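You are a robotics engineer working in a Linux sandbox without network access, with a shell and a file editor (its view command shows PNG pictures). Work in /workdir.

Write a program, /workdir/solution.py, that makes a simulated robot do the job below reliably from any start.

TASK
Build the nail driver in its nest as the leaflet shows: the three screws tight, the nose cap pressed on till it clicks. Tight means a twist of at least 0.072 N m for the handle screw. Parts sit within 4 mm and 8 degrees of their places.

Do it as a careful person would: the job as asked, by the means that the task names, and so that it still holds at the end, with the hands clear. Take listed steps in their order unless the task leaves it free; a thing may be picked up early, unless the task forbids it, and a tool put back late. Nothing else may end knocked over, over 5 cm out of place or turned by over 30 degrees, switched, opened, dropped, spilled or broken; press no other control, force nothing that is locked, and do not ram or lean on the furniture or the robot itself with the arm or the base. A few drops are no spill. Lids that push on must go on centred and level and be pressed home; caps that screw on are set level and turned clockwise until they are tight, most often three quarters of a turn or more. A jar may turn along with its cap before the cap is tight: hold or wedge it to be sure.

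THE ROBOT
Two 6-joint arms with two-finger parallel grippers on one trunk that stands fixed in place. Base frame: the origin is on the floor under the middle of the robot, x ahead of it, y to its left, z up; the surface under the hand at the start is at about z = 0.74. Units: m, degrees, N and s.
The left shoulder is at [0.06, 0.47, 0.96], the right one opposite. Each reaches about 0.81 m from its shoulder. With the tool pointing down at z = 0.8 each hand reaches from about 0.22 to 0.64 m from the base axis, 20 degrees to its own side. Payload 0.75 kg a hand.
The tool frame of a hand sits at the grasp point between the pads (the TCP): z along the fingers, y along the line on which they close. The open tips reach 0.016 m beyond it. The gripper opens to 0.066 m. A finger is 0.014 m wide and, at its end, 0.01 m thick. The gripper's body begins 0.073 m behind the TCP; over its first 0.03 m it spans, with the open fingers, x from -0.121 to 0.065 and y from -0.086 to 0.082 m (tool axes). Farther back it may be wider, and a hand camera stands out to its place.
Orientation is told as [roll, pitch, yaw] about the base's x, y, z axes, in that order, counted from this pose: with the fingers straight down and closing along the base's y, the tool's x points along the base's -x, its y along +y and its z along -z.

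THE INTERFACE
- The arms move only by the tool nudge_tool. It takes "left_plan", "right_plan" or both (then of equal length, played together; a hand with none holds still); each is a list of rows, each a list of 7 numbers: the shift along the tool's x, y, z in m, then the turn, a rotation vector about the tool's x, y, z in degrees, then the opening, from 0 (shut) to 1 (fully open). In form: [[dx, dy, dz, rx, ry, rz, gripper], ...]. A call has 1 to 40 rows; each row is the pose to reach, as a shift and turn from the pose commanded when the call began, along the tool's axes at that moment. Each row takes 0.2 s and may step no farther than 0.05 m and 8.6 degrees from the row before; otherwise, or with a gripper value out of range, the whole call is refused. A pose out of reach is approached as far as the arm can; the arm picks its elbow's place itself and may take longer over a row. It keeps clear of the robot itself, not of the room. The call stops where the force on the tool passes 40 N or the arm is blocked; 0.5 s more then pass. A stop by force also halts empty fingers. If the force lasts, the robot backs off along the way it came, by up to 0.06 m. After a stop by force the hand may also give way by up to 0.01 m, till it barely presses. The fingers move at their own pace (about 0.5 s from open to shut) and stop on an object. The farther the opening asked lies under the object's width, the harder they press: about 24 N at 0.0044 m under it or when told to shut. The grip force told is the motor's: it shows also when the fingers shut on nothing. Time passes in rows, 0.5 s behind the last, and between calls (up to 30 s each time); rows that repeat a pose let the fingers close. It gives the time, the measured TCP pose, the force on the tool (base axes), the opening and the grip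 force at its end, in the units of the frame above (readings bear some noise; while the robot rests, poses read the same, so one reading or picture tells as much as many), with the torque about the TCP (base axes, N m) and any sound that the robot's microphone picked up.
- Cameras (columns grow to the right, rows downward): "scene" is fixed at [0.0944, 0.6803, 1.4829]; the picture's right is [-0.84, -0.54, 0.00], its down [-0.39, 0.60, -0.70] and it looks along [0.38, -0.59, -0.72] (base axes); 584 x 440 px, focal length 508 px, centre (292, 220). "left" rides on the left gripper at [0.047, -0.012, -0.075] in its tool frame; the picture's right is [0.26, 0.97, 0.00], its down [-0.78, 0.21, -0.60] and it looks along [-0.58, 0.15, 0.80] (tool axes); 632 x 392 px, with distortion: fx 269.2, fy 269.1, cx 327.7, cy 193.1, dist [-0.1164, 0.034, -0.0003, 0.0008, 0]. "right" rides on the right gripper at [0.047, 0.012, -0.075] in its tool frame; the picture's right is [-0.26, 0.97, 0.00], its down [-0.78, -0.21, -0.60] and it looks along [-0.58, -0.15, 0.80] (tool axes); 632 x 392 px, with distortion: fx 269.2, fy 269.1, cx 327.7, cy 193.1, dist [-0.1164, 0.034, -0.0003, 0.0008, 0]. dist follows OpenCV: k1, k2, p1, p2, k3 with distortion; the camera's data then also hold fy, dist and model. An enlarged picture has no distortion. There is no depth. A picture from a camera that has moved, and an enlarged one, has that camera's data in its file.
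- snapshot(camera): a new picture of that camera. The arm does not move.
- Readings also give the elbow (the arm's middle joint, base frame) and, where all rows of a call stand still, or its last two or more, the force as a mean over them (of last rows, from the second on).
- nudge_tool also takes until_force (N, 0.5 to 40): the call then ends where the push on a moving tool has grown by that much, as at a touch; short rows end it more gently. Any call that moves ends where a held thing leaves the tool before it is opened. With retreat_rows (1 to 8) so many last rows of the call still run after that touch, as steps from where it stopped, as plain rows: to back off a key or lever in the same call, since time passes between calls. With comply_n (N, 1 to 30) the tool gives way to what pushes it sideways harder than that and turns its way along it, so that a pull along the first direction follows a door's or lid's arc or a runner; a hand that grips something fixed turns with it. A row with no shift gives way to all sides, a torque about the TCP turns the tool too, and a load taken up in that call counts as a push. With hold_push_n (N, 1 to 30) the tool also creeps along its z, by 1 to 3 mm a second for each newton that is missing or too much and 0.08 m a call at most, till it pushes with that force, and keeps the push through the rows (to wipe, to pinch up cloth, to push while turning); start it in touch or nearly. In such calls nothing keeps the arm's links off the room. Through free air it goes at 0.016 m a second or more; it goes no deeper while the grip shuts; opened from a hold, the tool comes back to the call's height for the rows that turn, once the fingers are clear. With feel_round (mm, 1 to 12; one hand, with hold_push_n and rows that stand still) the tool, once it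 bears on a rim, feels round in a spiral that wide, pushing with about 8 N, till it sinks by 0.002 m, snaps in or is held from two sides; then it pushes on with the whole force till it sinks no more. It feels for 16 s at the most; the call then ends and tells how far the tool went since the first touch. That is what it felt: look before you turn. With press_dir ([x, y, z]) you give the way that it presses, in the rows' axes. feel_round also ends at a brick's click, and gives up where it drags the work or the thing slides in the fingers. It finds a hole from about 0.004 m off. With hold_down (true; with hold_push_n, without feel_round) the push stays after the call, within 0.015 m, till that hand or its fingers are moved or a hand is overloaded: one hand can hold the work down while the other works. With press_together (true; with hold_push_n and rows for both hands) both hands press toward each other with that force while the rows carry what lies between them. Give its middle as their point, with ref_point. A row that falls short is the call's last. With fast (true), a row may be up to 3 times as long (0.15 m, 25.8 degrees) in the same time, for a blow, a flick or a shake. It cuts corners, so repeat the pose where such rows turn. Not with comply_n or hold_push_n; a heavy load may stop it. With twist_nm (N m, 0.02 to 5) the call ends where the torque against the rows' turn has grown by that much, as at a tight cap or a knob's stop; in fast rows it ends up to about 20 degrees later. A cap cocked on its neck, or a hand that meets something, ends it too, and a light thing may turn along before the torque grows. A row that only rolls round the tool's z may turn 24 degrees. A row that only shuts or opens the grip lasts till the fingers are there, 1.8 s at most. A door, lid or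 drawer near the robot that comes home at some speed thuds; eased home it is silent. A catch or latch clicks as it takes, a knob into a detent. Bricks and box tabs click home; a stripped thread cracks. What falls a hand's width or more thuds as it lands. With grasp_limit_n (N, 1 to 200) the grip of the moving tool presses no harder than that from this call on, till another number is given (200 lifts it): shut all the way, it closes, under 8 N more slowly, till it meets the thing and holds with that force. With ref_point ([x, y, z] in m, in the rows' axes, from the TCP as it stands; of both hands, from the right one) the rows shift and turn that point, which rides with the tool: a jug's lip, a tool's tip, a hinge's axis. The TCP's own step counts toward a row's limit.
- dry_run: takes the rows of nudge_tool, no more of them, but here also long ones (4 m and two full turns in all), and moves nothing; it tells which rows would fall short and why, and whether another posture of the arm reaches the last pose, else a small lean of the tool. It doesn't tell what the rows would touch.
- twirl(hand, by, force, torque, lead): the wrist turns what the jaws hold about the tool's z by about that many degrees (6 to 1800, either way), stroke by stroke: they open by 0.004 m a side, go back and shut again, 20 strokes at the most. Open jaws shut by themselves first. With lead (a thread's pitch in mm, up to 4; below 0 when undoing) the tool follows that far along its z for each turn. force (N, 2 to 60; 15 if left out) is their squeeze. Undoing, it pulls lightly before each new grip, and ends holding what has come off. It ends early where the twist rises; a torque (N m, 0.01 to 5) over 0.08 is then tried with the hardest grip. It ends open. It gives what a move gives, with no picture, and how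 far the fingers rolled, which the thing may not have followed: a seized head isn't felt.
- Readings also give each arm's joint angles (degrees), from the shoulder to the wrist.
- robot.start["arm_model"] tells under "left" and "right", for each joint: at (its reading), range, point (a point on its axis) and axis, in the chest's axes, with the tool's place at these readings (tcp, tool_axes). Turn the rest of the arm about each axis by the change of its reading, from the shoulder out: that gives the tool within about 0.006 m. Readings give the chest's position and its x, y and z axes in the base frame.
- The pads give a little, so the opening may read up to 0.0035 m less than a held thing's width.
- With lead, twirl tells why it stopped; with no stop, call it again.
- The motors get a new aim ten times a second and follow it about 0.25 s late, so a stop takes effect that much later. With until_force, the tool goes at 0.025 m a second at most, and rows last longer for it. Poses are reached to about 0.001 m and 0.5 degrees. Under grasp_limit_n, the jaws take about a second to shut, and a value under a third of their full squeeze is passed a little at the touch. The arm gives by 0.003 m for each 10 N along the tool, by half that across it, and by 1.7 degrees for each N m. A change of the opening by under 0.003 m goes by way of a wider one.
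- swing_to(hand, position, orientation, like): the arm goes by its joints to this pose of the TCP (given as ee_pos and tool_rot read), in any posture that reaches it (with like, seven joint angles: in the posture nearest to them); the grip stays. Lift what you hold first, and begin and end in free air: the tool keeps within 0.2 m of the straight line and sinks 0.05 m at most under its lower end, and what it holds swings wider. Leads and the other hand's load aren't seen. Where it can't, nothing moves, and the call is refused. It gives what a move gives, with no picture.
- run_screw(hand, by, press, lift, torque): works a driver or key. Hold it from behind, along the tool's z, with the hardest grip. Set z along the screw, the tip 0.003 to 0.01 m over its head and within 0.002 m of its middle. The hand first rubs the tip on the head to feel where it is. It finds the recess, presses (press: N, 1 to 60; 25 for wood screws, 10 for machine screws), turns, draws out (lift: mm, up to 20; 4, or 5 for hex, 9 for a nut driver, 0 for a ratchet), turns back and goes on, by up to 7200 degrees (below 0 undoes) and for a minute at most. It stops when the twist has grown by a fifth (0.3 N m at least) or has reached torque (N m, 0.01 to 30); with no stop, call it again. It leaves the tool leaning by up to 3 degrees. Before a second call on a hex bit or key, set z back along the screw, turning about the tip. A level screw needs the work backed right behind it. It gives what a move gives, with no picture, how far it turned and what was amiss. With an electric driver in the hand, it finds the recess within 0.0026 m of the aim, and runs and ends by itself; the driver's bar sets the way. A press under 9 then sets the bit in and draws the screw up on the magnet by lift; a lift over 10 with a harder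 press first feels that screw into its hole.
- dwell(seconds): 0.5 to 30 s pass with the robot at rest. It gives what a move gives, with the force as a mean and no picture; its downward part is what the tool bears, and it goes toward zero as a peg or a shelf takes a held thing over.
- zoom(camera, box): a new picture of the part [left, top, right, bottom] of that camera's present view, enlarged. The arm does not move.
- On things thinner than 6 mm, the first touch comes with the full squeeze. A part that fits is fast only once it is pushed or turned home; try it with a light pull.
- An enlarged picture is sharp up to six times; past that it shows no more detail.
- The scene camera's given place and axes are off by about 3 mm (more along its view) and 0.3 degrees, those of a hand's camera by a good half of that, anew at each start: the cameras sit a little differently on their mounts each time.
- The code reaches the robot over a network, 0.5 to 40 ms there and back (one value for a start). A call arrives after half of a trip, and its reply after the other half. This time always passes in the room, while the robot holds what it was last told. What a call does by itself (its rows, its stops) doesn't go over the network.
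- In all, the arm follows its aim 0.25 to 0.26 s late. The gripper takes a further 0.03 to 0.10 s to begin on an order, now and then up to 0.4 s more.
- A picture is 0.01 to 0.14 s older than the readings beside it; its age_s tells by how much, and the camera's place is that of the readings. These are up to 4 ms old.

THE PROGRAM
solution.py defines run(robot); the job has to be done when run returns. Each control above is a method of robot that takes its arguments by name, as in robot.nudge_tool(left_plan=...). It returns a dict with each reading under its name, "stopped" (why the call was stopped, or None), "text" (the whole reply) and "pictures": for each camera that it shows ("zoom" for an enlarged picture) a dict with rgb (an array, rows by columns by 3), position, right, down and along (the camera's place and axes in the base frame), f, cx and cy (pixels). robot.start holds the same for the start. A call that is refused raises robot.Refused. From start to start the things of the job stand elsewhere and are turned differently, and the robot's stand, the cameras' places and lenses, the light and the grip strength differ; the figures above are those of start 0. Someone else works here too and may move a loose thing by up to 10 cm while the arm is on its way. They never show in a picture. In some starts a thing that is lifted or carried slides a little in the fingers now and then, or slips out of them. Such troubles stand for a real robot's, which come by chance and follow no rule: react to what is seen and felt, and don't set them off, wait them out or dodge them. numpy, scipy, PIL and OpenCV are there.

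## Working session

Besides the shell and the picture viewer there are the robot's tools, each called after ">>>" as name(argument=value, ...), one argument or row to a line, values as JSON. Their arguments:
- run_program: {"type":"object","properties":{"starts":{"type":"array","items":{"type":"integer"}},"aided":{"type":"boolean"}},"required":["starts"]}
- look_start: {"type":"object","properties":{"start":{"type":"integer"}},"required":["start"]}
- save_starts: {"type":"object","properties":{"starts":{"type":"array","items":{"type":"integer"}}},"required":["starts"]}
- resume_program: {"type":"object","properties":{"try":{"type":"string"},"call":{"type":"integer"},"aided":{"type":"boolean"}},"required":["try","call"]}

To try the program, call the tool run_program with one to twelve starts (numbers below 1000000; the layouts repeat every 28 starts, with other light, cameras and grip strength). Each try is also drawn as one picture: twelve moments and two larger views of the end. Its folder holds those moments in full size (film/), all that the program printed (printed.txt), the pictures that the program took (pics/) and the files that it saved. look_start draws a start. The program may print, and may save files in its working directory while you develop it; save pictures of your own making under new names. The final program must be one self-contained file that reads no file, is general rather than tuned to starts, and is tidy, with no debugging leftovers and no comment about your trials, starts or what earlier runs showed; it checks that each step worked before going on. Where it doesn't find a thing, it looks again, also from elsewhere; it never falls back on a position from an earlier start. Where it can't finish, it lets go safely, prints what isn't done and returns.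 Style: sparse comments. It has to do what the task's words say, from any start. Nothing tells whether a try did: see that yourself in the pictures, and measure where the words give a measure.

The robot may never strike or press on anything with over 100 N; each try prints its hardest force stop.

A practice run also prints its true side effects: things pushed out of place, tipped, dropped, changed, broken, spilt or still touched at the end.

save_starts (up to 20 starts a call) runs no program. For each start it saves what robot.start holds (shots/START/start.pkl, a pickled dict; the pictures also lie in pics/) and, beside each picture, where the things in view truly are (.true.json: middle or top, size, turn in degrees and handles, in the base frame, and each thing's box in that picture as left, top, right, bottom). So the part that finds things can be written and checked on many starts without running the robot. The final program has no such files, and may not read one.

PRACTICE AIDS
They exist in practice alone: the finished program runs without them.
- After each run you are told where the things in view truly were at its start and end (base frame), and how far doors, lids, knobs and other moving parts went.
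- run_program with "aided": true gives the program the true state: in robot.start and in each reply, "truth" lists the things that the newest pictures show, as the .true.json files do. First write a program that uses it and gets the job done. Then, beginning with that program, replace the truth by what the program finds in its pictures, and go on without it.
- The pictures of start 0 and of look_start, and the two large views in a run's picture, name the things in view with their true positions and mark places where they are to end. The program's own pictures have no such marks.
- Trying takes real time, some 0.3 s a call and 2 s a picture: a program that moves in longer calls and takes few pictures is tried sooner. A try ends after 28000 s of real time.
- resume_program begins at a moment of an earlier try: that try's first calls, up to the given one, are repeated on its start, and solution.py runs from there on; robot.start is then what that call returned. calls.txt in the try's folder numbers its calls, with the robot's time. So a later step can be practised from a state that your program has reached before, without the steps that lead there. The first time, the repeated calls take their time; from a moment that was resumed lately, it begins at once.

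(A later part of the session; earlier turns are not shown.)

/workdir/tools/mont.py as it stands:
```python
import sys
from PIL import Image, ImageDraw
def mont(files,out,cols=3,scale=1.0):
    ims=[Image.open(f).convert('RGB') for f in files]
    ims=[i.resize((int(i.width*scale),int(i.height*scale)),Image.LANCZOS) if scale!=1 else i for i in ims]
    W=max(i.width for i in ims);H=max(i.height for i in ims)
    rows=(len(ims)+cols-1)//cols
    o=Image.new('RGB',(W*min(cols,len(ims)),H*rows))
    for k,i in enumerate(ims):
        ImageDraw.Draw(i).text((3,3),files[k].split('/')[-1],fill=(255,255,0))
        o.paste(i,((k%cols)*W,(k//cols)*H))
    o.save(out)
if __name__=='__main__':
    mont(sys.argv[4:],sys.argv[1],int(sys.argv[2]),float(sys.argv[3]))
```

```bash
cd /workdir && python3 -c "import matplotlib; print(matplotlib.__version__)"; cat > tools/kin.py <<'E'
import numpy as np
from scipy.spatial.transform import Rotation as Rot
R0=np.diag([-1.,1,-1])
def rpy(a): return Rot.from_euler('xyz',a,degrees=True).as_matrix()@R0
class Kin:
    def __init__(s,m,chest):
        k=[0,1,3,4,5,6]
        s.at=np.radians(np.array(m['at'])[k]); s.pt=np.array(m['point'])[k]+chest; s.ax=np.array(m['axis'])[k]; s.ax/=np.linalg.norm(s.ax,axis=1)[:,None]
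        s.p=np.array(m['tcp'])+chest; s.R=Rot.from_matrix(np.array(m['tool_axes']).T).as_matrix()
    def fk(s,q):
        R=np.eye(3);t=np.zeros(3);A=[];P=[]
        for a,p,d in zip(s.ax,s.pt,q-s.at):
            A.append(R@a);P.append(R@p+t)
            r=Rot.from_rotvec(a*d).as_matrix(); t=t+R@(p-r@p); R=R@r
        p=R@s.p+t;A=np.array(A);P=np.array(P)
        return p,R@s.R,np.vstack([np.cross(A,p-P).T,A.T])
    def ik(s,p,R,q):
        q=q.copy()
        for _ in range(6):
            a,B,J=s.fk(q); q+=np.linalg.solve(J,np.r_[p-a,Rot.from_matrix(R@B.T).as_rotvec()])
        return q
E
cat > /tmp/a.py <<'E'
import sys; sys.path.insert(0,'/workdir/tools')
from kin import *
import pickle
np.set_printoptions(precision=2,suppress=True,linewidth=200)
am,log=pickle.load(open('runs/007_start0/log.pkl','rb'))
ch=np.array(log[0][3]['chest position'])
h='left';K=Kin(am[h],ch)
for hh,tag,cmd,r in log[:38]+log[63:100:2]+log[96:112]:
    q=np.radians(np.array(r[h+'_joint angles'])[[0,1,3,4,5,6]])
    p=np.array(r[h+'_ee_pos']);R=rpy(r[h+'_tool_rot'])
    qm=K.ik(p,R,q); qc=K.ik(*cmd,q); J=K.fk(qm)[2]
    tau=J.T@np.r_[r[h+'_ft_force'],r[h+'_moment']]
    print(tag,(cmd[0]-[.42,.03,.85])*1e3,(p-[.42,.03,.85])*1e3,np.degrees(qc-qm),tau)
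E
python3 /tmp/a.py
```

```text
 [0. 0. 0.] [-0.3  6.4 -7.5] [ 0.42  0.1  -1.66 -0.09  0.57  0.44] [ 0.04  3.7   7.16  0.06  5.16 -0.03]
lin0 [1.2 0.  0. ] [ 1.2  3.4 -7.9] [ 0.22 -0.61 -0.36 -0.01  0.05  0.33] [0.38 3.28 7.03 0.17 5.35 0.  ]
lin0 [2.4 0.  0. ] [ 1.5  3.  -7.9] [ 0.13 -0.52 -0.52 -0.01  0.13  0.23] [-0.2   3.75  7.16 -0.04  5.26 -0.01]
lin0 [3.6 0.  0. ] [ 1.5  2.9 -7.8] [ 0.03 -0.3  -0.94 -0.01  0.32  0.13] [0.14 3.38 6.72 0.1  5.01 0.02]
lin0 [4.8 0.  0. ] [ 2.3  2.3 -8.5] [-0.04 -0.4  -0.89 -0.01  0.36  0.07] [-0.05  3.33  6.48 -0.01  4.85 -0.01]
lin0 [6. 0. 0.] [ 2.6  2.1 -8.8] [-0.15 -0.36 -1.02  0.05  0.38 -0.05] [0.38 3.1  6.96 0.18 5.47 0.03]
lin0 [7.2 0.  0. ] [ 3.1  2.  -7.5] [-0.21 -0.16 -1.15  0.05  0.31 -0.11] [-0.27  3.52  7.21  0.02  5.55  0.08]
lin0 [8.4 0.  0. ] [ 4.7  1.  -9.7] [-0.22 -0.52 -0.88 -0.01  0.47 -0.21] [0.17 3.45 7.08 0.1  5.51 0.01]
lin0 [9.6 0.  0. ] [ 4.8  1.  -9.7] [-0.3  -0.27 -1.35 -0.01  0.7  -0.29] [1.13 4.02 7.32 0.41 5.44 0.02]
lin0 [10.8  0.   0. ] [ 6.4  0.7 -8.7] [-0.29 -0.37 -0.96 -0.01  0.41 -0.28] [0.71 3.78 7.35 0.34 5.67 0.06]
lin0 [9.6 0.  0. ] [ 6.8  1.9 -8.9] [-0.08 -0.59 -0.58 -0.02  0.11 -0.08] [ 0.39 -3.3  -3.62  0.16 -1.95  0.06]
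lin0 [8.4 0.  0. ] [ 7.7  1.1 -9.1] [ 0.   -1.37  0.9   0.04 -0.66 -0.1 ] [ 0.19 -3.34 -3.87  0.15 -2.18  0.05]
lin0 [7.2 0.  0. ] [  4.9   2.7 -14.1] [ 0.02 -1.45  0.06 -0.08 -0.24  0.05] [ 0.02 -3.39 -4.72  0.08 -3.02  0.02]
lin0 [6. 0. 0.] [  2.2   5.3 -18.8] [ 0.01 -1.19 -1.37  0.1   0.56 -0.09] [-0.12 -2.6  -5.2  -0.03 -3.87 -0.02]
lin0 [4.8 0.  0. ] [  3.2   5.7 -19.7] [ 0.21 -1.76 -0.44  0.09  0.06  0.12] [ 0.34 -2.8  -5.56  0.13 -4.16 -0.01]
lin0 [3.6 0.  0. ] [  0.3   6.2 -23.4] [ 0.15 -1.91 -0.87 -0.02  0.3   0.18] [-0.57 -3.05 -6.4  -0.21 -4.84 -0.05]
lin0 [2.4 0.  0. ] [ -0.2   6.3 -23.8] [ 0.21 -2.06 -0.67 -0.02  0.24  0.24] [-0.52 -2.72 -6.49 -0.16 -5.14 -0.04]
lin0 [1.2 0.  0. ] [ -1.6   6.  -25.8] [ 0.16 -2.62  0.02  0.01 -0.24  0.19] [-0.31 -2.68 -6.94 -0.08 -5.61 -0.03]
lin0 [0. 0. 0.] [ -3.3   8.8 -29.5] [ 0.29 -2.5  -0.96  0.06  0.26  0.42] [-0.64 -2.15 -7.07 -0.23 -5.96 -0.03]
lin0 [-1.2  0.   0. ] [ -3.6   8.5 -29.4] [ 0.34 -2.74 -0.48  0.06  0.02  0.47] [ 0.29 -2.06 -6.67  0.1  -5.59 -0.04]
lin0 [-2.4  0.   0. ] [ -3.5   7.4 -28.2] [ 0.37 -3.17  0.58  0.05 -0.62  0.5 ] [-0.49 -2.33 -7.29 -0.13 -6.13  0.01]
lin0 [-3.6  0.   0. ] [ -5.5   5.8 -28.3] [ 0.2  -3.25  0.71  0.06 -0.53  0.43] [-0.58 -1.78 -6.34 -0.2  -5.46 -0.05]
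lin0 [-4.8  0.   0. ] [ -7.6   5.6 -27.3] [ 0.12 -3.05  0.52  0.05 -0.53  0.35] [ 0.14 -2.09 -7.21  0.01 -6.08 -0.04]
lin0 [-6.  0.  0.] [ -8.6   6.3 -28.4] [ 0.18 -3.    0.2   0.04 -0.26  0.31] [-0.36 -1.95 -7.27 -0.12 -6.15 -0.05]
lin0 [-7.2  0.   0. ] [-11.6   6.  -29.4] [ 0.02 -2.81 -0.37  0.03  0.12  0.16] [-0.25 -2.6  -7.62 -0.09 -6.07 -0.03]
lin0 [-8.4  0.   0. ] [-14.4   5.1 -28.6] [-0.16 -2.68 -0.49  0.01  0.1  -0.02] [-0.24 -2.58 -7.62 -0.07 -6.05 -0.03]
lin0 [-9.6  0.   0. ] [-14.4   5.1 -28.5] [-0.06 -2.89 -0.07  0.01 -0.11  0.07] [-0.69 -1.96 -7.04 -0.24 -5.81 -0.01]
lin0 [-10.8   0.    0. ] [-11.9   6.4 -28.6] [ 0.31 -3.26  0.64  0.03 -0.44  0.44] [-0.09 -1.94 -7.07 -0.05 -5.86 -0.03]
lin0 [-9.6  0.   0. ] [-12.    6.3 -28.5] [ 0.2  -3.05  0.24  0.03 -0.26  0.34] [-0.45 -0.84 -5.23 -0.15 -4.65 -0.02]
lin0 [-7.2  0.   0. ] [-11.6   6.4 -28.1] [ 0.07 -2.55 -0.62 -0.04  0.19  0.12] [-0.14  4.54  3.67 -0.04  1.1   0.02]
lin0 [-4.8  0.   0. ] [-11.5   4.3 -23.5] [-0.23 -1.77 -1.2  -0.07  0.49 -0.29] [0.17 4.05 4.39 0.11 2.05 0.06]
lin0 [-2.4  0.   0. ] [ -6.7   3.1 -18.2] [-0.12 -1.61 -0.45 -0.07  0.08 -0.09] [0.56 4.02 5.53 0.23 3.31 0.04]
lin0 [0. 0. 0.] [ -4.1   2.8 -13.4] [-0.11 -1.03 -0.62 -0.1   0.03 -0.08] [0.43 3.99 6.18 0.2  4.03 0.02]
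lin1 [0.  1.2 0. ] [ -3.8   3.  -13.3] [-0.15 -1.33 -0.04 -0.09 -0.26 -0.12] [ 0.26 -0.21 -0.58  0.14 -0.46  0.04]
lin1 [0.  2.4 0. ] [ -3.8   4.3 -15.4] [-0.19 -1.45 -0.22  0.05  0.03 -0.19] [ 0.19 -2.9  -4.68  0.07 -3.04  0.03]
lin1 [0.  3.6 0. ] [ -2.6   6.9 -17.6] [ 0.03 -1.85  0.12 -0.05 -0.25  0.05] [ 0.51 -3.14 -5.56  0.22 -3.8   0.07]
lin1 [0.  4.8 0. ] [ -3.9   7.5 -19.7] [-0.13 -2.25  0.47 -0.01 -0.56 -0.1 ] [ 0.45 -3.32 -6.16  0.2  -4.33  0.05]
lin1 [0. 6. 0.] [ -4.8   9.3 -21.2] [-0.2  -2.21  0.08  0.12 -0.37 -0.2 ] [-0.14 -2.59 -6.03 -0.   -4.49  0.04]
lin1 [ 0.  -2.4  0. ] [ -3.4   1.2 -21.8] [-0.05 -2.36  0.31  0.04 -0.37 -0.03] [ 0.37 -2.6  -6.    0.21 -4.78  0.06]
lin2 [0.  0.  1.2] [ -6.    6.  -28.5] [-0.12 -2.56 -0.88  0.11  0.3  -0.1 ] [ 0.07 -1.54 -6.93  0.07 -6.17  0.04]
lin2 [0.  0.  3.6] [ -5.3   6.  -27. ] [-0.07 -2.72 -0.75  0.11  0.33 -0.05] [ 0.22  1.91 -1.3   0.09 -2.62  0.03]
lin2 [0. 0. 6.] [ -5.6   6.  -26.9] [-0.04 -2.9  -0.84 -0.04  0.48  0.01] [0.45 4.26 2.46 0.19 0.03 0.02]
lin2 [0.  0.  8.4] [ -4.4   5.8 -22.4] [ 0.01 -2.94 -0.36  0.04  0.1   0.05] [0.01 4.36 2.97 0.04 0.52 0.04]
lin2 [ 0.   0.  10.8] [ -5.1   6.4 -19.2] [-0.   -2.56 -0.94  0.04  0.29  0.04] [-0.31  4.78  3.42 -0.07  0.75  0.02]
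lin2 [0.  0.  8.4] [ -4.3   4.7 -17.9] [-0.07 -2.88  0.4   0.11 -0.66 -0.05] [-0.45  0.4  -2.43 -0.12 -2.61  0.05]
lin2 [0. 0. 6.] [ -3.2   4.  -18.7] [ 0.   -2.72  0.42  0.02 -0.4   0.03] [ 0.16 -1.3  -5.    0.07 -4.4  -0.01]
lin2 [0.  0.  3.6] [ -3.    3.7 -18.5] [-0.03 -2.48  0.46  0.11 -0.48 -0.03] [-0.15 -1.5  -4.07 -0.09 -3.26 -0.01]
lin2 [0.  0.  1.2] [ -3.5   4.6 -21.8] [ 0.01 -2.16 -0.32  0.04  0.07  0.02] [ 0.38 -2.7  -6.21  0.13 -4.8  -0.  ]
lin2 [ 0.   0.  -1.2] [ -3.5   6.7 -23.4] [ 0.12 -1.88 -0.73  0.1  -0.03  0.13] [ 0.23 -1.3  -3.67  0.11 -2.89  0.03]
lin2 [ 0.   0.  -3.6] [ -3.2   6.3 -23.3] [ 0.14 -1.66 -0.65  0.05 -0.11  0.25] [ 0.22 -0.27 -1.62  0.11 -1.3   0.02]
lin2 [ 0.  0. -6.] [ -2.9   3.7 -22.1] [ 0.03 -1.66  0.05 -0.06 -0.38  0.06] [ 0.04 -1.91 -3.44  0.01 -2.32 -0.01]
lin2 [ 0.   0.  -8.4] [ -3.8   3.5 -27.2] [-0.05 -1.88 -0.04 -0.07 -0.2  -0.01] [-0.4  -2.6  -5.64 -0.13 -4.21 -0.01]
lin2 [  0.    0.  -10.8] [ -3.6   3.2 -27.2] [-0.06 -1.7   0.08 -0.06 -0.36 -0.03] [ 0.33 -0.82 -1.49  0.08 -0.88  0.01]
lin2 [ 0.   0.  -7.2] [ -3.    4.2 -26.9] [ 0.03 -1.85 -0.28  0.01  0.07  0.05] [-0.1   4.19  5.42 -0.02  3.14  0.02]
lin2 [ 0.   0.  -2.4] [ -4.2   4.9 -24.6] [-0.03 -1.95 -0.58  0.04  0.11 -0.01] [-0.11  4.38  4.77 -0.01  2.38  0.02]
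dwell [0. 0. 0.] [ -2.4   4.8 -21.2] [ 0.08 -2.16  0.03  0.13 -0.22  0.08] [-0.62  2.35  1.81 -0.21  0.45  0.  ]
dwell [0. 0. 0.] [ -2.2   5.2 -20.3] [ 0.18 -1.8  -0.5  -0.06  0.17  0.22] [ 0.22  1.74  0.86  0.09 -0.17  0.01]
lin2 [0. 0. 0.] [ -2.6   5.3 -25.1] [ 0.1  -2.41 -0.26  0.11  0.17  0.1 ] [0.18 3.92 4.37 0.08 2.21 0.  ]
dwell [0. 0. 0.] [ -2.4   4.8 -21.2] [ 0.08 -2.16  0.03  0.13 -0.22  0.08] [-0.62  2.35  1.81 -0.21  0.45  0.  ]
dwell [0. 0. 0.] [ -4.2   4.3 -21. ] [-0.05 -1.75 -0.73 -0.01  0.28 -0.03] [-0.09  1.18  0.62 -0.03 -0.14  0.02]
dwell [0. 0. 0.] [ -2.2   5.2 -20.3] [ 0.18 -1.8  -0.5  -0.06  0.17  0.22] [ 0.22  1.74  0.86  0.09 -0.17  0.01]
rnd [ 6.29 -6.61 26.4 ] [ 4.  -2.1  4.4] [ 0.17 -1.69 -0.95 -0.2   0.48  0.38] [-0.18  3.95  4.67  0.22  2.76 -0.03]
rnd [65.2  47.35 12.96] [ 58.2  51.4 -17.3] [-0.23 -2.72 -0.52  0.22  0.01 -0.31] [ 0.42 -1.47 -6.63  0.24 -4.97  0.  ]
rnd [-116.25  -10.94    7.54] [-117.4   -4.   -16. ] [ 0.28 -2.4  -0.44 -0.06  0.21  0.19] [-0.52 -0.34 -5.43 -0.1  -3.63 -0.  ]
rnd [20.58 52.13 18.71] [17.6 53.6 12.8] [-0.03 -0.18 -0.83 -0.3   0.21  0.28] [-0.54  2.66  6.56  0.4   5.12 -0.03]
rnd [45.17  4.7  12.57] [43.1  5.5  7.9] [-0.18 -0.56  0.26  0.26 -0.61 -0.18] [ 0.29 -2.   -0.41  0.03  0.81 -0.02]
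rnd [-50.48 -10.46  18.41] [-51.3  -6.2  -1.9] [ 0.18 -2.35  0.4   0.01 -0.43  0.32] [-0.33  4.09  3.99 -0.17  1.62 -0.02]
rnd [-32.69  -6.48  27.84] [-35.3  -3.6  19.6] [  0.05   9.48 -20.53  -0.86  10.95   1.45] [-0.3   0.32  1.42  0.06  2.21 -0.12]
rnd [67.29 39.07 22.64] [63.8 39.7 -8. ] [ 0.04 -4.31  2.44 -0.57 -1.52  2.27] [-1.18 -2.3  -6.75  0.03 -6.15  0.02]
rnd [90.08 65.76 23.57] [85.6 63.3 -9. ] [ 0.   -4.42  2.26 -1.39 -1.18  2.4 ] [-0.64 -2.65 -7.54  0.23 -6.02  0.04]
rnd [-64.42  19.76  24.3 ] [-67.9  25.8   0.9] [ 0.53 -1.55 -1.81 -1.3   1.75  2.56] [ 0.67  0.1  -5.34  0.07 -4.05  0.13]
rnd [-21.82 -58.49  37.39] [-28.2 -55.6  27.2] [-0.14 -5.37  9.06 -0.73 -4.39  1.98] [ 0.39  0.91  1.65 -0.06  2.86 -0.02]
rnd [79.17 66.02 26.33] [76.5 64.6 -5.6] [ 0.21 -4.48  2.32 -1.46 -1.55  3.56] [-0.87 -1.06 -6.4   0.09 -4.72 -0.12]Traceback (most recent call last):
  File "<string>", line 1, in <module>
    import matplotlib; print(matplotlib.__version__)
    ^^^^^^^^^^^^^^^^^
ModuleNotFoundError: No module named 'matplotlib'
```

```bash
cd /workdir && cat > /tmp/a.py <<'E'
import sys; sys.path.insert(0,'/workdir/tools')
from kin import *
import pickle
np.set_printoptions(precision=2,suppress=True,linewidth=200)
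am,log=pickle.load(open('runs/007_start0/log.pkl','rb'))
ch=np.array(log[0][3]['chest position'])
h='left';K=Kin(am[h],ch)
for hh,tag,cmd,r in log[:34]+log[97:103]:
    q=np.radians(np.array(r[h+'_joint angles'])[[0,1,3,4,5,6]])
    p=np.array(r[h+'_ee_pos']);R=rpy(r[h+'_tool_rot'])
    qc=K.ik(*cmd,q); pf,Rf,J=K.fk(q)
    print(tag,np.degrees(q),np.degrees(qc-q),(p-pf)*1e3,np.array(r[h+'_elbow'])*1e3,r[h+'_ft_force'],r['time'])
for h in('left','right'):
  K=Kin(am[h],ch);E=[]
  for hh,tag,cmd,r in log:
    if hh!=h: continue
    q=np.radians(np.array(r[h+'_joint angles'])[[0,1,3,4,5,6]])
    p=np.array(r[h+'_ee_pos']);R=rpy(r[h+'_tool_rot']);pf,Rf,J=K.fk(q)
    E.append(np.r_[(p-pf)*1e3,Rot.from_matrix(R@Rf.T).as_rotvec(degrees=True)])
  print(np.mean(E,0),np.std(E,0))
print([r['right_ee_pos'] for _,_,_,r in log[:12]])
E
python3 /tmp/a.py
```

```text
 [50.4 51.8 49.   0.1 80.2 50.2] [ 0.3   0.12 -1.5  -0.06  0.41  0.45] [ 0.69  0.81 -1.01] [ 237.4  258.1 1097.9] [-17.7, 21.3, -1.4] 5.1
lin0 [50.4 52.6 47.7  0.1 80.7 50.3] [ 0.21 -0.44 -0.66 -0.06  0.13  0.26] [ 0.67 -0.35 -0.16] [ 235.3  259.8 1093.3] [-19.0, 21.9, -0.5] 5.8
lin0 [50.4 52.7 47.5  0.  80.8 50.3] [ 0.12 -0.3  -0.93  0.04  0.25  0.17] [ 0.49 -0.72 -0.2 ] [ 236.7  256.3 1094.9] [-17.9, 22.2, -1.4] 6.5
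lin0 [50.4 52.7 47.4  0.  80.8 50.3] [ 0.02 -0.05 -1.3   0.04  0.48  0.07] [ 0.21 -0.48 -0.61] [ 236.7  256.3 1094.9] [-17.5, 20.7, -1.0] 7.2
lin0 [50.4 53.1 46.7  0.  81.2 50.3] [-0.07 -0.2  -1.08  0.04  0.31 -0.02] [ 0.47 -0.42 -0.94] [ 234.8  255.7 1093.5] [-16.5, 20.1, -1.0] 7.9
lin0 [50.4 53.3 46.4  0.  81.3 50.3] [-0.16 -0.15 -1.27  0.04  0.45 -0.11] [ 0.42 -0.2  -0.79] [ 234.8  255.7 1093.5] [-19.4, 22.3, 0.0] 8.7
lin0 [50.4 53.4 46.1  0.  81.5 50.3] [-0.25  0.01 -1.47  0.04  0.49 -0.2 ] [ 0.66  0.02 -0.05] [ 236.1  254.9 1089.9] [-18.8, 23.2, -0.7] 9.4
lin0 [50.3 54.  44.9  0.  82.1 50.2] [-0.24 -0.33 -0.77  0.04  0.13 -0.2 ] [ 0.31 -0.19 -2.45] [ 237.5  257.2 1087.5] [-19.2, 22.6, -0.5] 10.1
lin0 [50.3 54.  44.8  0.  82.1 50.2] [-0.34 -0.06 -1.18  0.04  0.38 -0.29] [ 0.13  0.14 -2.96] [ 237.5  257.2 1087.5] [-20.4, 21.4, -1.6] 10.8
lin0 [50.1 54.5 44.   0.  82.5 50. ] [-0.23 -0.29 -0.91  0.04  0.23 -0.18] [-0.44 -0.67 -1.09] [ 238.3  256.2 1089.7] [-20.7, 22.7, -1.0] 11.5
lin0 [50.1 54.6 44.   0.  82.5 50. ] [-0.14 -0.66 -0.38  0.04 -0.02 -0.09] [ 0.1   0.37 -0.29] [ 239.8  255.9 1084.8] [6.6, -9.1, 3.9] 12.3
lin0 [50.1 54.6 44.2  0.  82.5 50. ] [-0.04 -0.93 -0.07  0.04 -0.27  0.  ] [ 1.54 -1.09  0.53] [ 239.8  255.9 1084.8] [8.0, -10.2, 3.8] 13.0
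lin0 [50.1 54.6 45.   0.  82.  50. ] [ 0.05 -1.19 -0.37  0.04 -0.01  0.1 ] [-0.15 -0.8  -0.36] [ 239.8  255.9 1084.8] [11.0, -13.3, 2.9] 13.8
lin0 [50.1 54.6 45.9  0.  81.6 50. ] [ 0.14 -1.45 -0.77  0.04  0.15  0.19] [-1.21 -0.17 -0.48] [ 239.8  255.9 1084.8] [13.9, -16.3, 0.4] 14.5
lin0 [50.1 54.6 46.2  0.  81.4 50. ] [ 0.23 -1.7  -0.58  0.04  0.11  0.28] [ 0.2  -0.26  0.15] [ 239.8  255.9 1084.8] [14.3, -18.0, 0.4] 15.2
lin0 [50.3 54.5 46.8  0.  81.2 50.1] [ 0.12 -1.85 -0.7   0.04  0.08  0.27] [-0.05  0.15 -1.51] [ 237.7  256.1 1087.1] [17.8, -19.7, -0.1] 15.9
lin0 [50.3 54.5 46.9  0.  81.1 50.1] [ 0.22 -2.1  -0.33  0.04 -0.05  0.37] [-0.49  0.17 -1.39] [ 238.2  254.3 1082.3] [18.3, -20.5, -1.1] 16.7
lin0 [50.4 54.5 47.5  0.  80.9 50.3] [ 0.21 -2.34 -0.46  0.04 -0.07  0.26] [ 0.16 -1.07 -0.38] [ 238.2  254.3 1082.3] [19.7, -22.9, -1.8] 17.4
lin0 [50.5 54.5 48.2  0.  80.5 50.3] [ 0.2  -2.58 -0.7   0.04  0.11  0.35] [ 0.38  0.95 -0.56] [ 235.9  257.9 1088.5] [21.0, -23.5, -3.4] 18.2
lin0 [50.5 54.4 48.2  0.  80.5 50.3] [ 0.3  -2.71 -0.25  0.04 -0.11  0.44] [-0.07  0.84 -1.44] [ 235.9  257.9 1088.5] [18.6, -23.2, -3.1] 18.9
lin0 [50.6 54.1 48.8  0.  80.2 50.5] [ 0.29 -2.65 -0.4   0.04 -0.02  0.34] [ 1.43 -0.42 -0.16] [ 237.6  253.9 1087.3] [21.3, -24.5, -3.2] 19.6
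lin0 [50.8 54.1 48.8  0.  80.2 50.6] [ 0.19 -2.88  0.04  0.04 -0.24  0.33] [ 0.94 -0.79 -0.26] [ 237.6  253.9 1087.3] [19.0, -21.5, -3.4] 20.4
lin0 [50.9 53.8 49.3  0.  80.  50.7] [ 0.18 -2.8  -0.02  0.04 -0.24  0.33] [ 0.17 -1.07  0.31] [ 236.1  254.1 1087.4] [20.3, -25.3, -3.5] 21.1
lin0 [51.  53.5 49.8  0.  79.8 50.8] [ 0.17 -2.73 -0.1   0.04 -0.25  0.32] [ 0.5  -0.47 -1.22] [ 234.   257.5 1088.7] [21.2, -25.0, -3.9] 21.8
lin0 [51.2 53.5 49.9  0.  79.7 51. ] [ 0.07 -2.95  0.23  0.04 -0.35  0.22] [-0.91  0.36 -1.72] [ 232.3  255.2 1089. ] [20.8, -25.1, -2.7] 22.5
lin0 [51.3 53.1 50.6  0.  79.3 51.1] [ 0.06 -2.77 -0.05  0.04 -0.15  0.21] [-2.36 -0.67 -1.3 ] [ 232.6  252.3 1091.9] [20.5, -25.0, -2.7] 23.2
lin0 [51.3 53.1 50.7  0.  79.3 51.1] [ 0.16 -2.98  0.26  0.04 -0.35  0.31] [-2.07 -1.04 -0.71] [ 232.6  252.3 1091.9] [20.3, -23.5, -3.5] 24.0
lin0 [51.5 52.9 51.2  0.  79.1 51.3] [ 0.06 -3.    0.17  0.04 -0.34  0.2 ] [ 2.69  0.54 -0.26] [ 230.6  257.4 1094.6] [19.8, -24.3, -3.6] 24.7
lin0 [51.5 52.9 51.2  0.  79.  51.3] [-0.04 -2.78 -0.24  0.04 -0.05  0.11] [ 2.38  0.72 -0.14] [ 230.6  257.4 1094.6] [16.1, -18.7, -4.1] 25.4
lin0 [51.4 52.8 51.2  0.  79.  51.3] [-0.13 -2.25 -1.07  0.04  0.35 -0.08] [ 1.87  0.4  -0.71] [ 230.6  257.4 1094.6] [-4.7, 6.2, -6.9] 26.1
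lin0 [51.2 52.8 50.4  0.  79.3 51.2] [-0.12 -1.8  -1.12  0.04  0.46 -0.17] [-1.25 -0.79 -0.1 ] [ 228.7  256.5 1095.2] [-8.3, 9.7, -5.0] 26.9
lin0 [51.1 52.8 49.3  0.  79.9 51. ] [-0.21 -1.35 -0.9   0.04  0.28 -0.16] [ 0.9  -0.26 -0.35] [ 231.6  255.7 1094. ] [-12.7, 14.0, -3.6] 27.6
lin0 [50.9 52.8 48.5  0.  80.3 50.8] [-0.2  -0.88 -1.    0.04  0.31 -0.15] [ 0.56 -0.06  0.39] [ 231.2  256.  1093.4] [-14.8, 16.9, -2.9] 28.3
lin1 [50.8 52.8 48.5  0.  80.3 50.7] [-0.17 -1.17 -0.45  0.04  0.04 -0.13] [ 0.1  -0.48  0.49] [ 231.2  256.  1093.4] [1.2, -2.3, -0.1] 29.0
dwell [50.7 53.9 47.9  0.  80.5 50.6] [ 0.   -1.98 -0.4   0.04  0.11  0.05] [1.02 0.36 0.37] [ 234.5  257.4 1089.3] [-1.7, 3.8, -3.8] 78.1
dwell [50.7 53.8 47.8  0.  80.6 50.6] [ 0.   -1.88 -0.3   0.04  0.01  0.05] [-0.99  0.12 -0.92] [ 234.5  257.4 1089.3] [-0.4, 0.7, -2.4] 81.6
dwell [50.7 53.8 47.7  0.  80.6 50.6] [ 0.   -1.88 -0.2   0.04  0.01  0.05] [ 0.72  1.37 -0.72] [ 237.6  255.8 1085.5] [-0.6, 0.1, -3.4] 85.2
rnd [51.9 53.8 43.  -3.9 84.3 62.9] [ 0.18 -1.3  -1.57 -0.27  0.6   0.34] [ 0.92 -1.03 -0.68] [ 229.   252.5 1089.9] [-9.7, 12.4, -4.6] 86.2
rnd [41.5 47.  60.5  4.3 65.3 40.9] [-0.2  -2.71 -0.32  0.27 -0.18 -0.39] [-0.58 -0.06 -1.16] [ 257.1  302.1 1120.8] [19.6, -19.2, -2.9] 87.5
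rnd [61.4 35.7 81.1  0.2 58.6 51.7] [ 0.12 -2.5  -0.01  0.06 -0.16 -0.06] [ 0.41  1.44 -1.23] [ 165.   272.  1169.2] [10.7, -17.4, -3.7] 89.4
[ 0.15 -0.11 -0.62 -0.01  0.    0.03] [0.74 0.68 0.66 0.08 0.07 0.06]
[ 0.1  -0.06 -0.72 -0.01 -0.01  0.  ] [0.59 0.62 0.65 0.07 0.07 0.07]
[[0.3809, -0.2479, 1.037], [0.3808, -0.2481, 1.037], [0.3807, -0.2482, 1.037], [0.3806, -0.2483, 1.037], [0.3805, -0.2483, 1.037], [0.3805, -0.2484, 1.037], [0.3819, -0.2469, 1.0367], [0.3818, -0.247, 1.0368], [0.3818, -0.2471, 1.0368], [0.3817, -0.2471, 1.0369], [0.3816, -0.2472, 1.0369], [0.3816, -0.2473, 1.0369]]
```

```bash
cd /workdir
mkdir -p src && cat > src/kin0.py <<'E'
import numpy as np, cv2, pickle
def rot(v): return cv2.Rodrigues(np.asarray(v,float))[0]
def rx(a): return rot([a,0,0])
def ry(a): return rot([0,a,0])
def rz(a): return rot([0,0,a])
from scipy.spatial.transform import Rotation as Rot
def rotvec(R): return Rot.from_matrix(R).as_rotvec()
def frame(R=np.eye(3),p=(0,0,0)):
    T=np.eye(4);T[:3,:3]=R;T[:3,3]=p;return T
inv=np.linalg.inv
R0=np.diag([-1.,1,-1])
UP=np.hypot(.06,.3);BEND=np.arctan2(.06,.3)
def fk(h,q):
    s=1 if h=='right' else -1
    A=rz(s*q[0]);B=A@ry(q[1]+q[2]);R=B@rz(s*q[3])@ry(q[4])@rz(s*q[5])
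    return frame(R,np.array([.06,-s*.47,.96])+A@ry(q[1])@[.06,0,.3]+.3*B[:,2]+.2*R[:,2])
def ik(h,T):
    s=1 if h=='right' else -1
    w=T[:3,3]-.2*T[:3,2]-[.06,-s*.47,.96];d=np.linalg.norm(w)
    if d>.604: return None
    e=np.arccos((d*d-UP*UP-.09)/(.6*UP));a=np.arctan2(w[1],w[0])
    q2=np.arccos(w[2]/d)-np.arctan2(.3*np.sin(e),UP+.3*np.cos(e))-BEND;q3=e+BEND
    M=(rz(a)@ry(q2+q3)).T@T[:3,:3]
    return np.array([s*a,q2,q3,s*np.arctan2(M[1,2],M[0,2]),np.arccos(M[2,2]),s*np.arctan2(M[2,1],-M[2,0])])
def joints(r,h): return np.radians(np.array(r[h+'_joint angles'])[[0,1,3,4,5,6]])
E
cat > /tmp/a.py <<'E'
import sys; sys.path.insert(0,'/workdir/src')
from kin0 import *
np.set_printoptions(precision=2,suppress=True,linewidth=200)
am,log=pickle.load(open('runs/007_start0/log.pkl','rb'))
for h in('left','right'):
  E=[]
  for hh,tag,cmd,r in log:
    if hh!=h: continue
    q=joints(r,h);T=fk(h,q)
    p=np.array(r[h+'_ee_pos']);R=Rot.from_euler('xyz',r[h+'_tool_rot'],degrees=True).as_matrix()@R0
    E.append(np.r_[T[:3,:3].T@(p-T[:3,3])*1e3,np.degrees(rotvec(R@T[:3,:3].T)),np.abs(ik(h,T)-q).max()])
  print(np.mean(E,0),np.std(E,0))
  P=np.array(am[h]['point']);print(np.linalg.norm(P[3]-P[1])*1e3,np.linalg.norm(P[5]-P[3])*1e3,np.linalg.norm(P[5]-am[h]['tcp'])*1e3)
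E
python3 /tmp/a.py
cat > /tmp/t.py <<'E'
def run(robot):
    rng=np.random.default_rng(1)
    st=[t for t in robot.start['truth'] if t['name']=='screw stand'][0]['centre']
    H=np.array([st[0]+.1,st[1]+.35,.746]); C=H+[-.04,-.09,0]
    log=[];views=[];cmd={}
    for h,s in(('left',1),('right',-1)):
        robot.swing_to(hand=h,position=[0.3,0.3*s,1.08],orientation=[0,0,0]); cmd[h]=frame(R0,[0.3,0.3*s,1.08])
    def go(h,q1,tag='',hold=0):
        q0=ik(h,cmd[h]);n=1
        while True:
            Ts=[fk(h,q0+(q1-q0)*k/n) for k in range(n+1)]
            if all(np.linalg.norm(a[:3,3]-b[:3,3])<.04 and np.linalg.norm(rotvec(a[:3,:3].T@b[:3,:3]))<.14 for a,b in zip(Ts,Ts[1:])): break
            n+=1
        rows=[[*D[:3,3],*np.degrees(rotvec(D[:3,:3])),1.0] for D in (inv(cmd[h])@T for T in Ts[1:])]
        r=robot.nudge_tool(**{h+'_plan':rows+rows[-1:]*hold}); cmd[h]=Ts[-1]
        log.append((h,tag,q1,joints(r,h),r[h+'_ft_force'],r[h+'_moment'],r['stopped'],r['text'] if 'short' in r['text'] else ''))
        return r
    for h,s in(('left',1),('right',-1)):
        home=ik(h,cmd[h])
        k=0
        while k<24:
            R=rz(rng.uniform(-1.9,1.9)-s*.8)@R0
            R=rot(rng.normal(size=3)*[.3,.3,0])@R
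            look=R@[-.62,0,.78]
            cam=C+rng.normal(size=3)*[.015,.015,0]-look*rng.uniform(.17,.3)
            T=frame(R,cam-R@[.047,0,-.075]);q=ik(h,T)
            if q is None or T[2,3]<.835 or R[2,2]>-.75 or q[2]<.55 or abs(q[5])>2.8 or q[4]>2.1 or abs(q[3])>1.3 or T[1,3]<H[1]-.27 or T[0,3]>.5: continue
            k+=1
            r=go(h,q,'big')
            z=robot.zoom(camera=h,box=[130,40,530,290])
            views.append((h,joints(r,h),q,z['pictures']['zoom'],r[h+'_ee_pos'],r[h+'_tool_rot']))
            if k%4==0:
                for j in range(8):
                    go(h,q+np.radians([.5,1.9,1,.5,.6,.6])*rng.choice([-1,1],6)*rng.uniform(.9,1.4,6),'small',hold=2*(j%2))
        go(h,home)
    pickle.dump((H,log,views),open('log.pkl','wb'))
E
cat src/kin0.py /tmp/t.py > solution.py
```

```text
Traceback (most recent call last):
  File "/tmp/a.py", line 11, in <module>
    E.append(np.r_[T[:3,:3].T@(p-T[:3,3])*1e3,np.degrees(rotvec(R@T[:3,:3].T)),np.abs(ik(h,T)-q).max()])
                                                                                      ~~~~~~~^~
TypeError: unsupported operand type(s) for -: 'NoneType' and 'float'
```

>>> run_program(
  starts=[0,6],
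  aided=true,
)

```text
start 0: the program ran to its end; ended at 234 s after 196 calls; force stops 0; side effects: none; picture: runs/008_start0/film.png
truly, at the start (base frame, m): pegged handle half middle [0.316, 0.263, 0.751], turned -130.0 degrees; collared nail tube middle [0.56, -0.085, 0.762], turned -8.0 degrees; brass ram middle [0.507, -0.036, 0.757], turned -8.0 degrees; ram spring middle [0.497, -0.11, 0.757], turned -8.0 degrees; nylon buffer middle [0.489, -0.165, 0.759], turned -8.0 degrees; release button middle [0.537, 0.087, 0.747], turned 162.0 degrees; button spring middle [0.483, -0.209, 0.752], turned -8.0 degrees; drilled handle half middle [0.528, 0.281, 0.749], turned -180.0 degrees; handle screw middle [0.321, 0.12, 0.76], turned -27.0 degrees; handle screw middle [0.284, 0.105, 0.754], turned -112.0 degrees; handle screw middle [0.372, -0.152, 0.754], turned -112.0 degrees; chrome nose cap middle [0.543, -0.209, 0.759], turned -8.0 degrees; electric cross screwdriver middle [0.44, -0.35, 0.899], turned -94.0 degrees; screw stand middle [0.312, -0.235, 0.751], turned -90.0 degrees; cross screwdriver middle [0.53, -0.355, 0.837], turned -94.0 degrees; works board middle [0.528, -0.119, 0.749], turned -98.0 degrees
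truly, at the end (base frame, m): pegged handle half middle [0.316, 0.263, 0.751], turned -130.0 degrees; collared nail tube middle [0.56, -0.085, 0.762], turned -8.0 degrees; brass ram middle [0.507, -0.036, 0.757], turned -8.0 degrees; ram spring middle [0.497, -0.11, 0.757], turned -8.0 degrees; nylon buffer middle [0.489, -0.165, 0.759], turned -8.0 degrees; release button middle [0.537, 0.087, 0.747], turned 162.0 degrees; button spring middle [0.483, -0.209, 0.752], turned -8.0 degrees; drilled handle half middle [0.528, 0.281, 0.749], turned -180.0 degrees; handle screw middle [0.321, 0.12, 0.76], turned -27.0 degrees; handle screw middle [0.261, 0.181, 0.743], turned -142.0 degrees; handle screw middle [0.372, -0.152, 0.754], turned -112.0 degrees; chrome nose cap middle [0.543, -0.209, 0.759], turned -8.0 degrees; electric cross screwdriver middle [0.44, -0.35, 0.899], turned -94.0 degrees; way bar (green end pushed in: it drives in; red: o middle [0.436, -0.349, 0.848], slid to 0.005 (shut -0.005, open 0.005); cross screwdriver middle [0.53, -0.355, 0.837], turned -94.0 degrees; screw stand middle [0.312, -0.235, 0.751], turned -90.0 degrees
truly, parts that move: way bar (green end pushed in: it drives in; red: o slides from -5 (shut) to 5 (open) mm: 5 at the start, 5 to 5 on the way, 5 at the end

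start 6: the program ran to its end; ended at 232 s after 196 calls; force stops 0; side effects: none; picture: runs/008_start6/film.png
truly, at the start (base frame, m): pegged handle half middle [0.364, 0.198, 0.751], turned -61.0 degrees; collared nail tube middle [0.554, -0.145, 0.762], turned -2.0 degrees; brass ram middle [0.497, -0.101, 0.757], turned -3.0 degrees; ram spring middle [0.494, -0.175, 0.757], turned -3.0 degrees; nylon buffer middle [0.491, -0.23, 0.759], turned -3.0 degrees; release button middle [0.521, 0.16, 0.747], turned -99.0 degrees; button spring middle [0.489, -0.275, 0.752], turned -3.0 degrees; drilled handle half middle [0.553, 0.27, 0.749], turned -2.0 degrees; handle screw middle [0.425, -0.258, 0.754], turned 172.0 degrees; handle screw middle [0.328, 0.001, 0.76], turned -168.0 degrees; handle screw middle [0.339, 0.038, 0.76], turned 25.0 degrees; chrome nose cap middle [0.55, -0.269, 0.759], turned -2.0 degrees; electric cross screwdriver middle [0.423, -0.417, 0.899], turned -82.0 degrees; screw stand middle [0.312, -0.285, 0.751], turned -90.0 degrees; way bar (green end pushed in: it drives in; red: o middle [0.418, -0.417, 0.848], slid to 0.005 (shut -0.005, open 0.005); cross screwdriver middle [0.512, -0.405, 0.837], turned -82.0 degrees
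truly, at the end (base frame, m): pegged handle half middle [0.364, 0.198, 0.751], turned -61.0 degrees; collared nail tube middle [0.554, -0.145, 0.762], turned -2.0 degrees; brass ram middle [0.497, -0.101, 0.757], turned -3.0 degrees; ram spring middle [0.494, -0.175, 0.757], turned -3.0 degrees; nylon buffer middle [0.491, -0.23, 0.759], turned -3.0 degrees; release button middle [0.521, 0.16, 0.747], turned -99.0 degrees; button spring middle [0.489, -0.275, 0.752], turned -3.0 degrees; drilled handle half middle [0.553, 0.27, 0.749], turned -2.0 degrees; handle screw middle [0.425, -0.258, 0.754], turned 172.0 degrees; handle screw middle [0.328, 0.001, 0.76], turned -168.0 degrees; handle screw middle [0.339, 0.038, 0.76], turned 25.0 degrees; chrome nose cap middle [0.55, -0.269, 0.759], turned -2.0 degrees; electric cross screwdriver middle [0.423, -0.417, 0.899], turned -82.0 degrees; way bar (green end pushed in: it drives in; red: o middle [0.418, -0.417, 0.848], slid to 0.005 (shut -0.005, open 0.005); cross screwdriver middle [0.512, -0.405, 0.837], turned -82.0 degrees; screw stand middle [0.312, -0.285, 0.751], turned -90.0 degrees
truly, parts that move: way bar (green end pushed in: it drives in; red: o slides from -5 (shut) to 5 (open) mm: 5 at the start, 5 to 5 on the way, 5 at the end; electric cross screwdriver shaft turns from 0 (shut) to 360 (open) degrees: -0 at the start, -0 to -0 on the way, -0 at the end
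```

```bash
cd /workdir; sed -i 's/np.abs(ik(h,T)-q).max()/0/' /tmp/a.py && python3 /tmp/a.py; cat > /tmp/b.py <<'E'
import sys; sys.path.insert(0,'/workdir/src')
from kin0 import *
np.set_printoptions(precision=2,suppress=True,linewidth=200)
for s in(0,6):
  H,log,views=pickle.load(open(f'runs/008_start{s}/log.pkl','rb'))
  print([ (l[6],l[7]) for l in log if l[6] or l[7]])
  for h in('left','right'):
    L=[l for l in log if l[0]==h]
    qc=np.degrees([l[2] for l in L]);q=np.degrees([l[3] for l in L]);tag=np.array([l[1] for l in L])[1:]
    e=(qc-q)[1:];dq=np.diff(q,axis=0);q=q[1:]
    sg=1 if h=='right' else -1
    for j in range(6):
        X=[]
        for qq in np.radians(q):
            T=fk(h,qq);A=rz(sg*qq[0]);B=A@ry(qq[1]+qq[2]);z=T[:3,2]
            u=(A@ry(qq[1])@[.06,0,.3])@A[:,0]/.3; f=B[:,2]@A[:,0]; t=z@A[:,0]
            ax5=(B@rz(sg*qq[3]))[:,1]
            g=lambda a:np.cross(z,[0,0,-1])@a
            X.append([[1],[1,u,f,t],[1,f,t],[1,g(B[:,2])],[1,g(ax5)],[1]][j])
        X=np.array(X);m=np.abs(dq[:,j])>.25
        sn=np.sign(dq[:,j])[:,None]
        A=np.hstack([X,sn]+([sn*(X[:,1:2]-.7)] if j==1 else []))
        c=np.linalg.lstsq(A[m],e[m,j],rcond=None)[0];res=e[:,j]-A@c
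        print(s,h,j,c,'rms big %.2f small %.2f'%(res[m&(tag=='big')].std(),res[m&(tag=='small')].std()),'signed res big %.2f small %.2f'%((res*sn[:,0])[m&(tag=='big')].mean(),(res*sn[:,0])[m&(tag=='small')].mean()),m.sum())
E
python3 /tmp/b.py
```

```text
[ 0.12  0.33 -0.7  -0.01 -0.04  0.07  0.  ] [0.75 0.67 0.67 0.08 0.07 0.06 0.  ]
305.830819244889 299.9845829371902 199.7177508385271
[ 0.19 -0.22 -0.62 -0.01 -0.04 -0.05  0.  ] [0.61 0.61 0.66 0.07 0.08 0.07 0.  ]
305.85828417749286 299.9830828563504 199.72135589365496
[]
0 left 0 [0.02 0.16] rms big 0.12 small 0.21 signed res big 0.04 small -0.06 43
0 left 1 [-0.48 -0.86 -0.44  0.14  1.18  0.77] rms big 0.27 small 0.24 signed res big 0.02 small -0.02 54
0 left 2 [ 0.42 -0.68 -0.19  0.42] rms big 0.52 small 0.51 signed res big 0.17 small -0.15 52
0 left 3 [-0.01  0.42  0.15] rms big 0.18 small 0.23 signed res big 0.05 small -0.04 58
0 left 4 [-0.03 -0.5   0.24] rms big 0.36 small 0.39 signed res big 0.16 small -0.10 55
0 left 5 [0.03 0.19] rms big 0.28 small 0.40 signed res big 0.19 small -0.12 58
0 right 0 [0.01 0.13] rms big 0.09 small 0.12 signed res big 0.04 small -0.04 47
0 right 1 [-0.44 -1.28 -0.03 -0.35  1.16  0.46] rms big 0.21 small 0.36 signed res big 0.01 small -0.00 59
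0 right 2 [ 1.21 -1.71  0.46  0.42] rms big 0.37 small 0.61 signed res big 0.18 small -0.11 62
0 right 3 [-0.04 -0.5   0.15] rms big 0.22 small 0.15 signed res big 0.05 small -0.05 50
0 right 4 [-0.   -0.51  0.16] rms big 0.30 small 0.41 signed res big 0.10 small -0.07 62
0 right 5 [0.01 0.27] rms big 0.21 small 0.22 signed res big 0.13 small -0.12 50
[(None, "time: 92.2\nleft_ee_pos: [0.1986, -0.0647, 0.8249]\nleft_tool_rot: [7.5, -19.4, 18.5]\nleft_ft_force: [-3.3, 32.9, 1.3]\nleft_moment: [-0.35, 0.07, -0.1]\nleft_grip_width: 0.066\nleft_finger_force: 0.0\nleft_joint angles: [81.6, 60.7, 0.0, 37.8, -17.5, 92.7, 102.3]\nleft_elbow: [0.1031, 0.1815, 1.0544]\nleft hand out of reach, approached as far as the arm can: row 1 (row 1: the arm would meet the robot's body; short by 0.005 m and 1.0 degrees)\nright_ee_pos: [0.3002, -0.3009, 1.0753]\nright_tool_rot: [-0.5, 0.8, 0.0]\nright_ft_force: [0.1, 0.9, 0.1]\nright_moment: [0.01, -0.04, -0.02]\nright_grip_width: 0.0658\nright_finger_force: 0.0\nright_joint angles: [35.2, -11.6, 0.0, 99.9, 0.0, 92.7, 35.2]\nright_elbow: [0.0561, -0.4728, 1.2656]\nleft joints allow a turn about the tool's z of: [20.0, 0.0]\nchest position: [-0.0003, 0.0003, 0.9602]\nchest axes: [[1.0, 0.0, 0.0], [0.0, 1.0, 0.0], [0.0, 0.0, 1.0]]"), (None, "time: 94.2\nleft_ee_pos: [0.2019, -0.061, 0.8157]\nleft_tool_rot: [8.1, -18.6, 18.9]\nleft_ft_force: [0.0, -7.3, 5.8]\nleft_moment: [0.44, -0.04, 0.13]\nleft_grip_width: 0.066\nleft_finger_force: 0.0\nleft_joint angles: [80.9, 60.2, 0.0, 40.1, -16.6, 91.2, 102.4]\nleft_elbow: [0.105, 0.1877, 1.0587]\nleft hand out of reach, approached as far as the arm can: row 2 (row 2: the arm would meet the robot's body; short by 0.004 m and 0.0 degrees)\nright_ee_pos: [0.3002, -0.3009, 1.0753]\nright_tool_rot: [-0.5, 0.8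, 0.0]\nright_ft_force: [0.6, 0.4, 0.3]\nright_moment: [0.01, -0.02, -0.04]\nright_grip_width: 0.0658\nright_finger_force: 0.1\nright_joint angles: [35.2, -11.6, 0.0, 99.9, 0.0, 92.7, 35.2]\nright_elbow: [0.0561, -0.4728, 1.2656]\nleft joints allow a turn about the tool's z of: [20.0, 0.0]\nchest position: [-0.0003, 0.0003, 0.9602]\nchest axes: [[1.0, 0.0, 0.0], [0.0, 1.0, 0.0], [0.0, 0.0, 1.0]]"), (None, "time: 94.9\nleft_ee_pos: [0.2019, -0.0612, 0.8154]\nleft_tool_rot: [8.1, -18.7, 18.6]\nleft_ft_force: [-2.8, 25.4, 2.8]\nleft_moment: [0.12, 0.2, 0.02]\nleft_grip_width: 0.066\nleft_finger_force: 0.1\nleft_joint angles: [81.0, 60.3, 0.0, 40.0, -16.8, 91.2, 102.2]\nleft_elbow: [0.1064, 0.1857, 1.0593]\nleft hand out of reach, approached as far as the arm can: row 1 (row 1: the arm would meet the robot's body; short by 0.011 m and 2.0 degrees)\nright_ee_pos: [0.3002, -0.3009, 1.0753]\nright_tool_rot: [-0.5, 0.8, 0.0]\nright_ft_force: [1.3, 0.6, 0.1]\nright_moment: [0.0, -0.03, -0.02]\nright_grip_width: 0.0658\nright_finger_force: 0.1\nright_joint angles: [35.2, -11.6, 0.0, 99.9, 0.0, 92.7, 35.2]\nright_elbow: [0.0561, -0.4728, 1.2656]\nleft joints allow a turn about the tool's z of: [20.0, 0.0]\nchest position: [-0.0003, 0.0003, 0.9602]\nchest axes: [[1.0, 0.0, 0.0], [0.0, 1.0, 0.0], [0.0, 0.0, 1.0]]")]
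6 left 0 [0.13 0.1 ] rms big 0.32 small 0.24 signed res big -0.01 small 0.03 45
6 left 1 [ 0.17 -1.32 -0.56 -1.12  1.25  0.76] rms big 0.33 small 0.25 signed res big 0.03 small -0.04 52
6 left 2 [-0.99  0.71  0.59  0.46] rms big 0.42 small 0.33 signed res big 0.16 small -0.16 52
6 left 3 [0.02 0.79 0.14] rms big 0.29 small 0.17 signed res big 0.09 small -0.06 53
6 left 4 [-0.32  0.37  0.26] rms big 0.39 small 0.43 signed res big 0.13 small -0.05 58
6 left 5 [-0.07  0.29] rms big 0.41 small 0.30 signed res big 0.19 small -0.10 64
6 right 0 [-0.04  0.15] rms big 0.09 small 0.07 signed res big 0.00 small -0.00 57
6 right 1 [ 0.24 -1.02 -1.19 -0.5   1.21  0.54] rms big 0.17 small 0.14 signed res big 0.01 small -0.01 55
6 right 2 [-0.43  0.22  0.92  0.37] rms big 0.34 small 0.19 signed res big 0.13 small -0.07 62
6 right 3 [ 0.07 -0.45  0.16] rms big 0.28 small 0.15 signed res big 0.05 small -0.04 52
6 right 4 [-0.06 -0.86  0.21] rms big 0.23 small 0.26 signed res big 0.11 small -0.10 53
6 right 5 [0.03 0.22] rms big 0.34 small 0.21 signed res big 0.13 small -0.13 50
```

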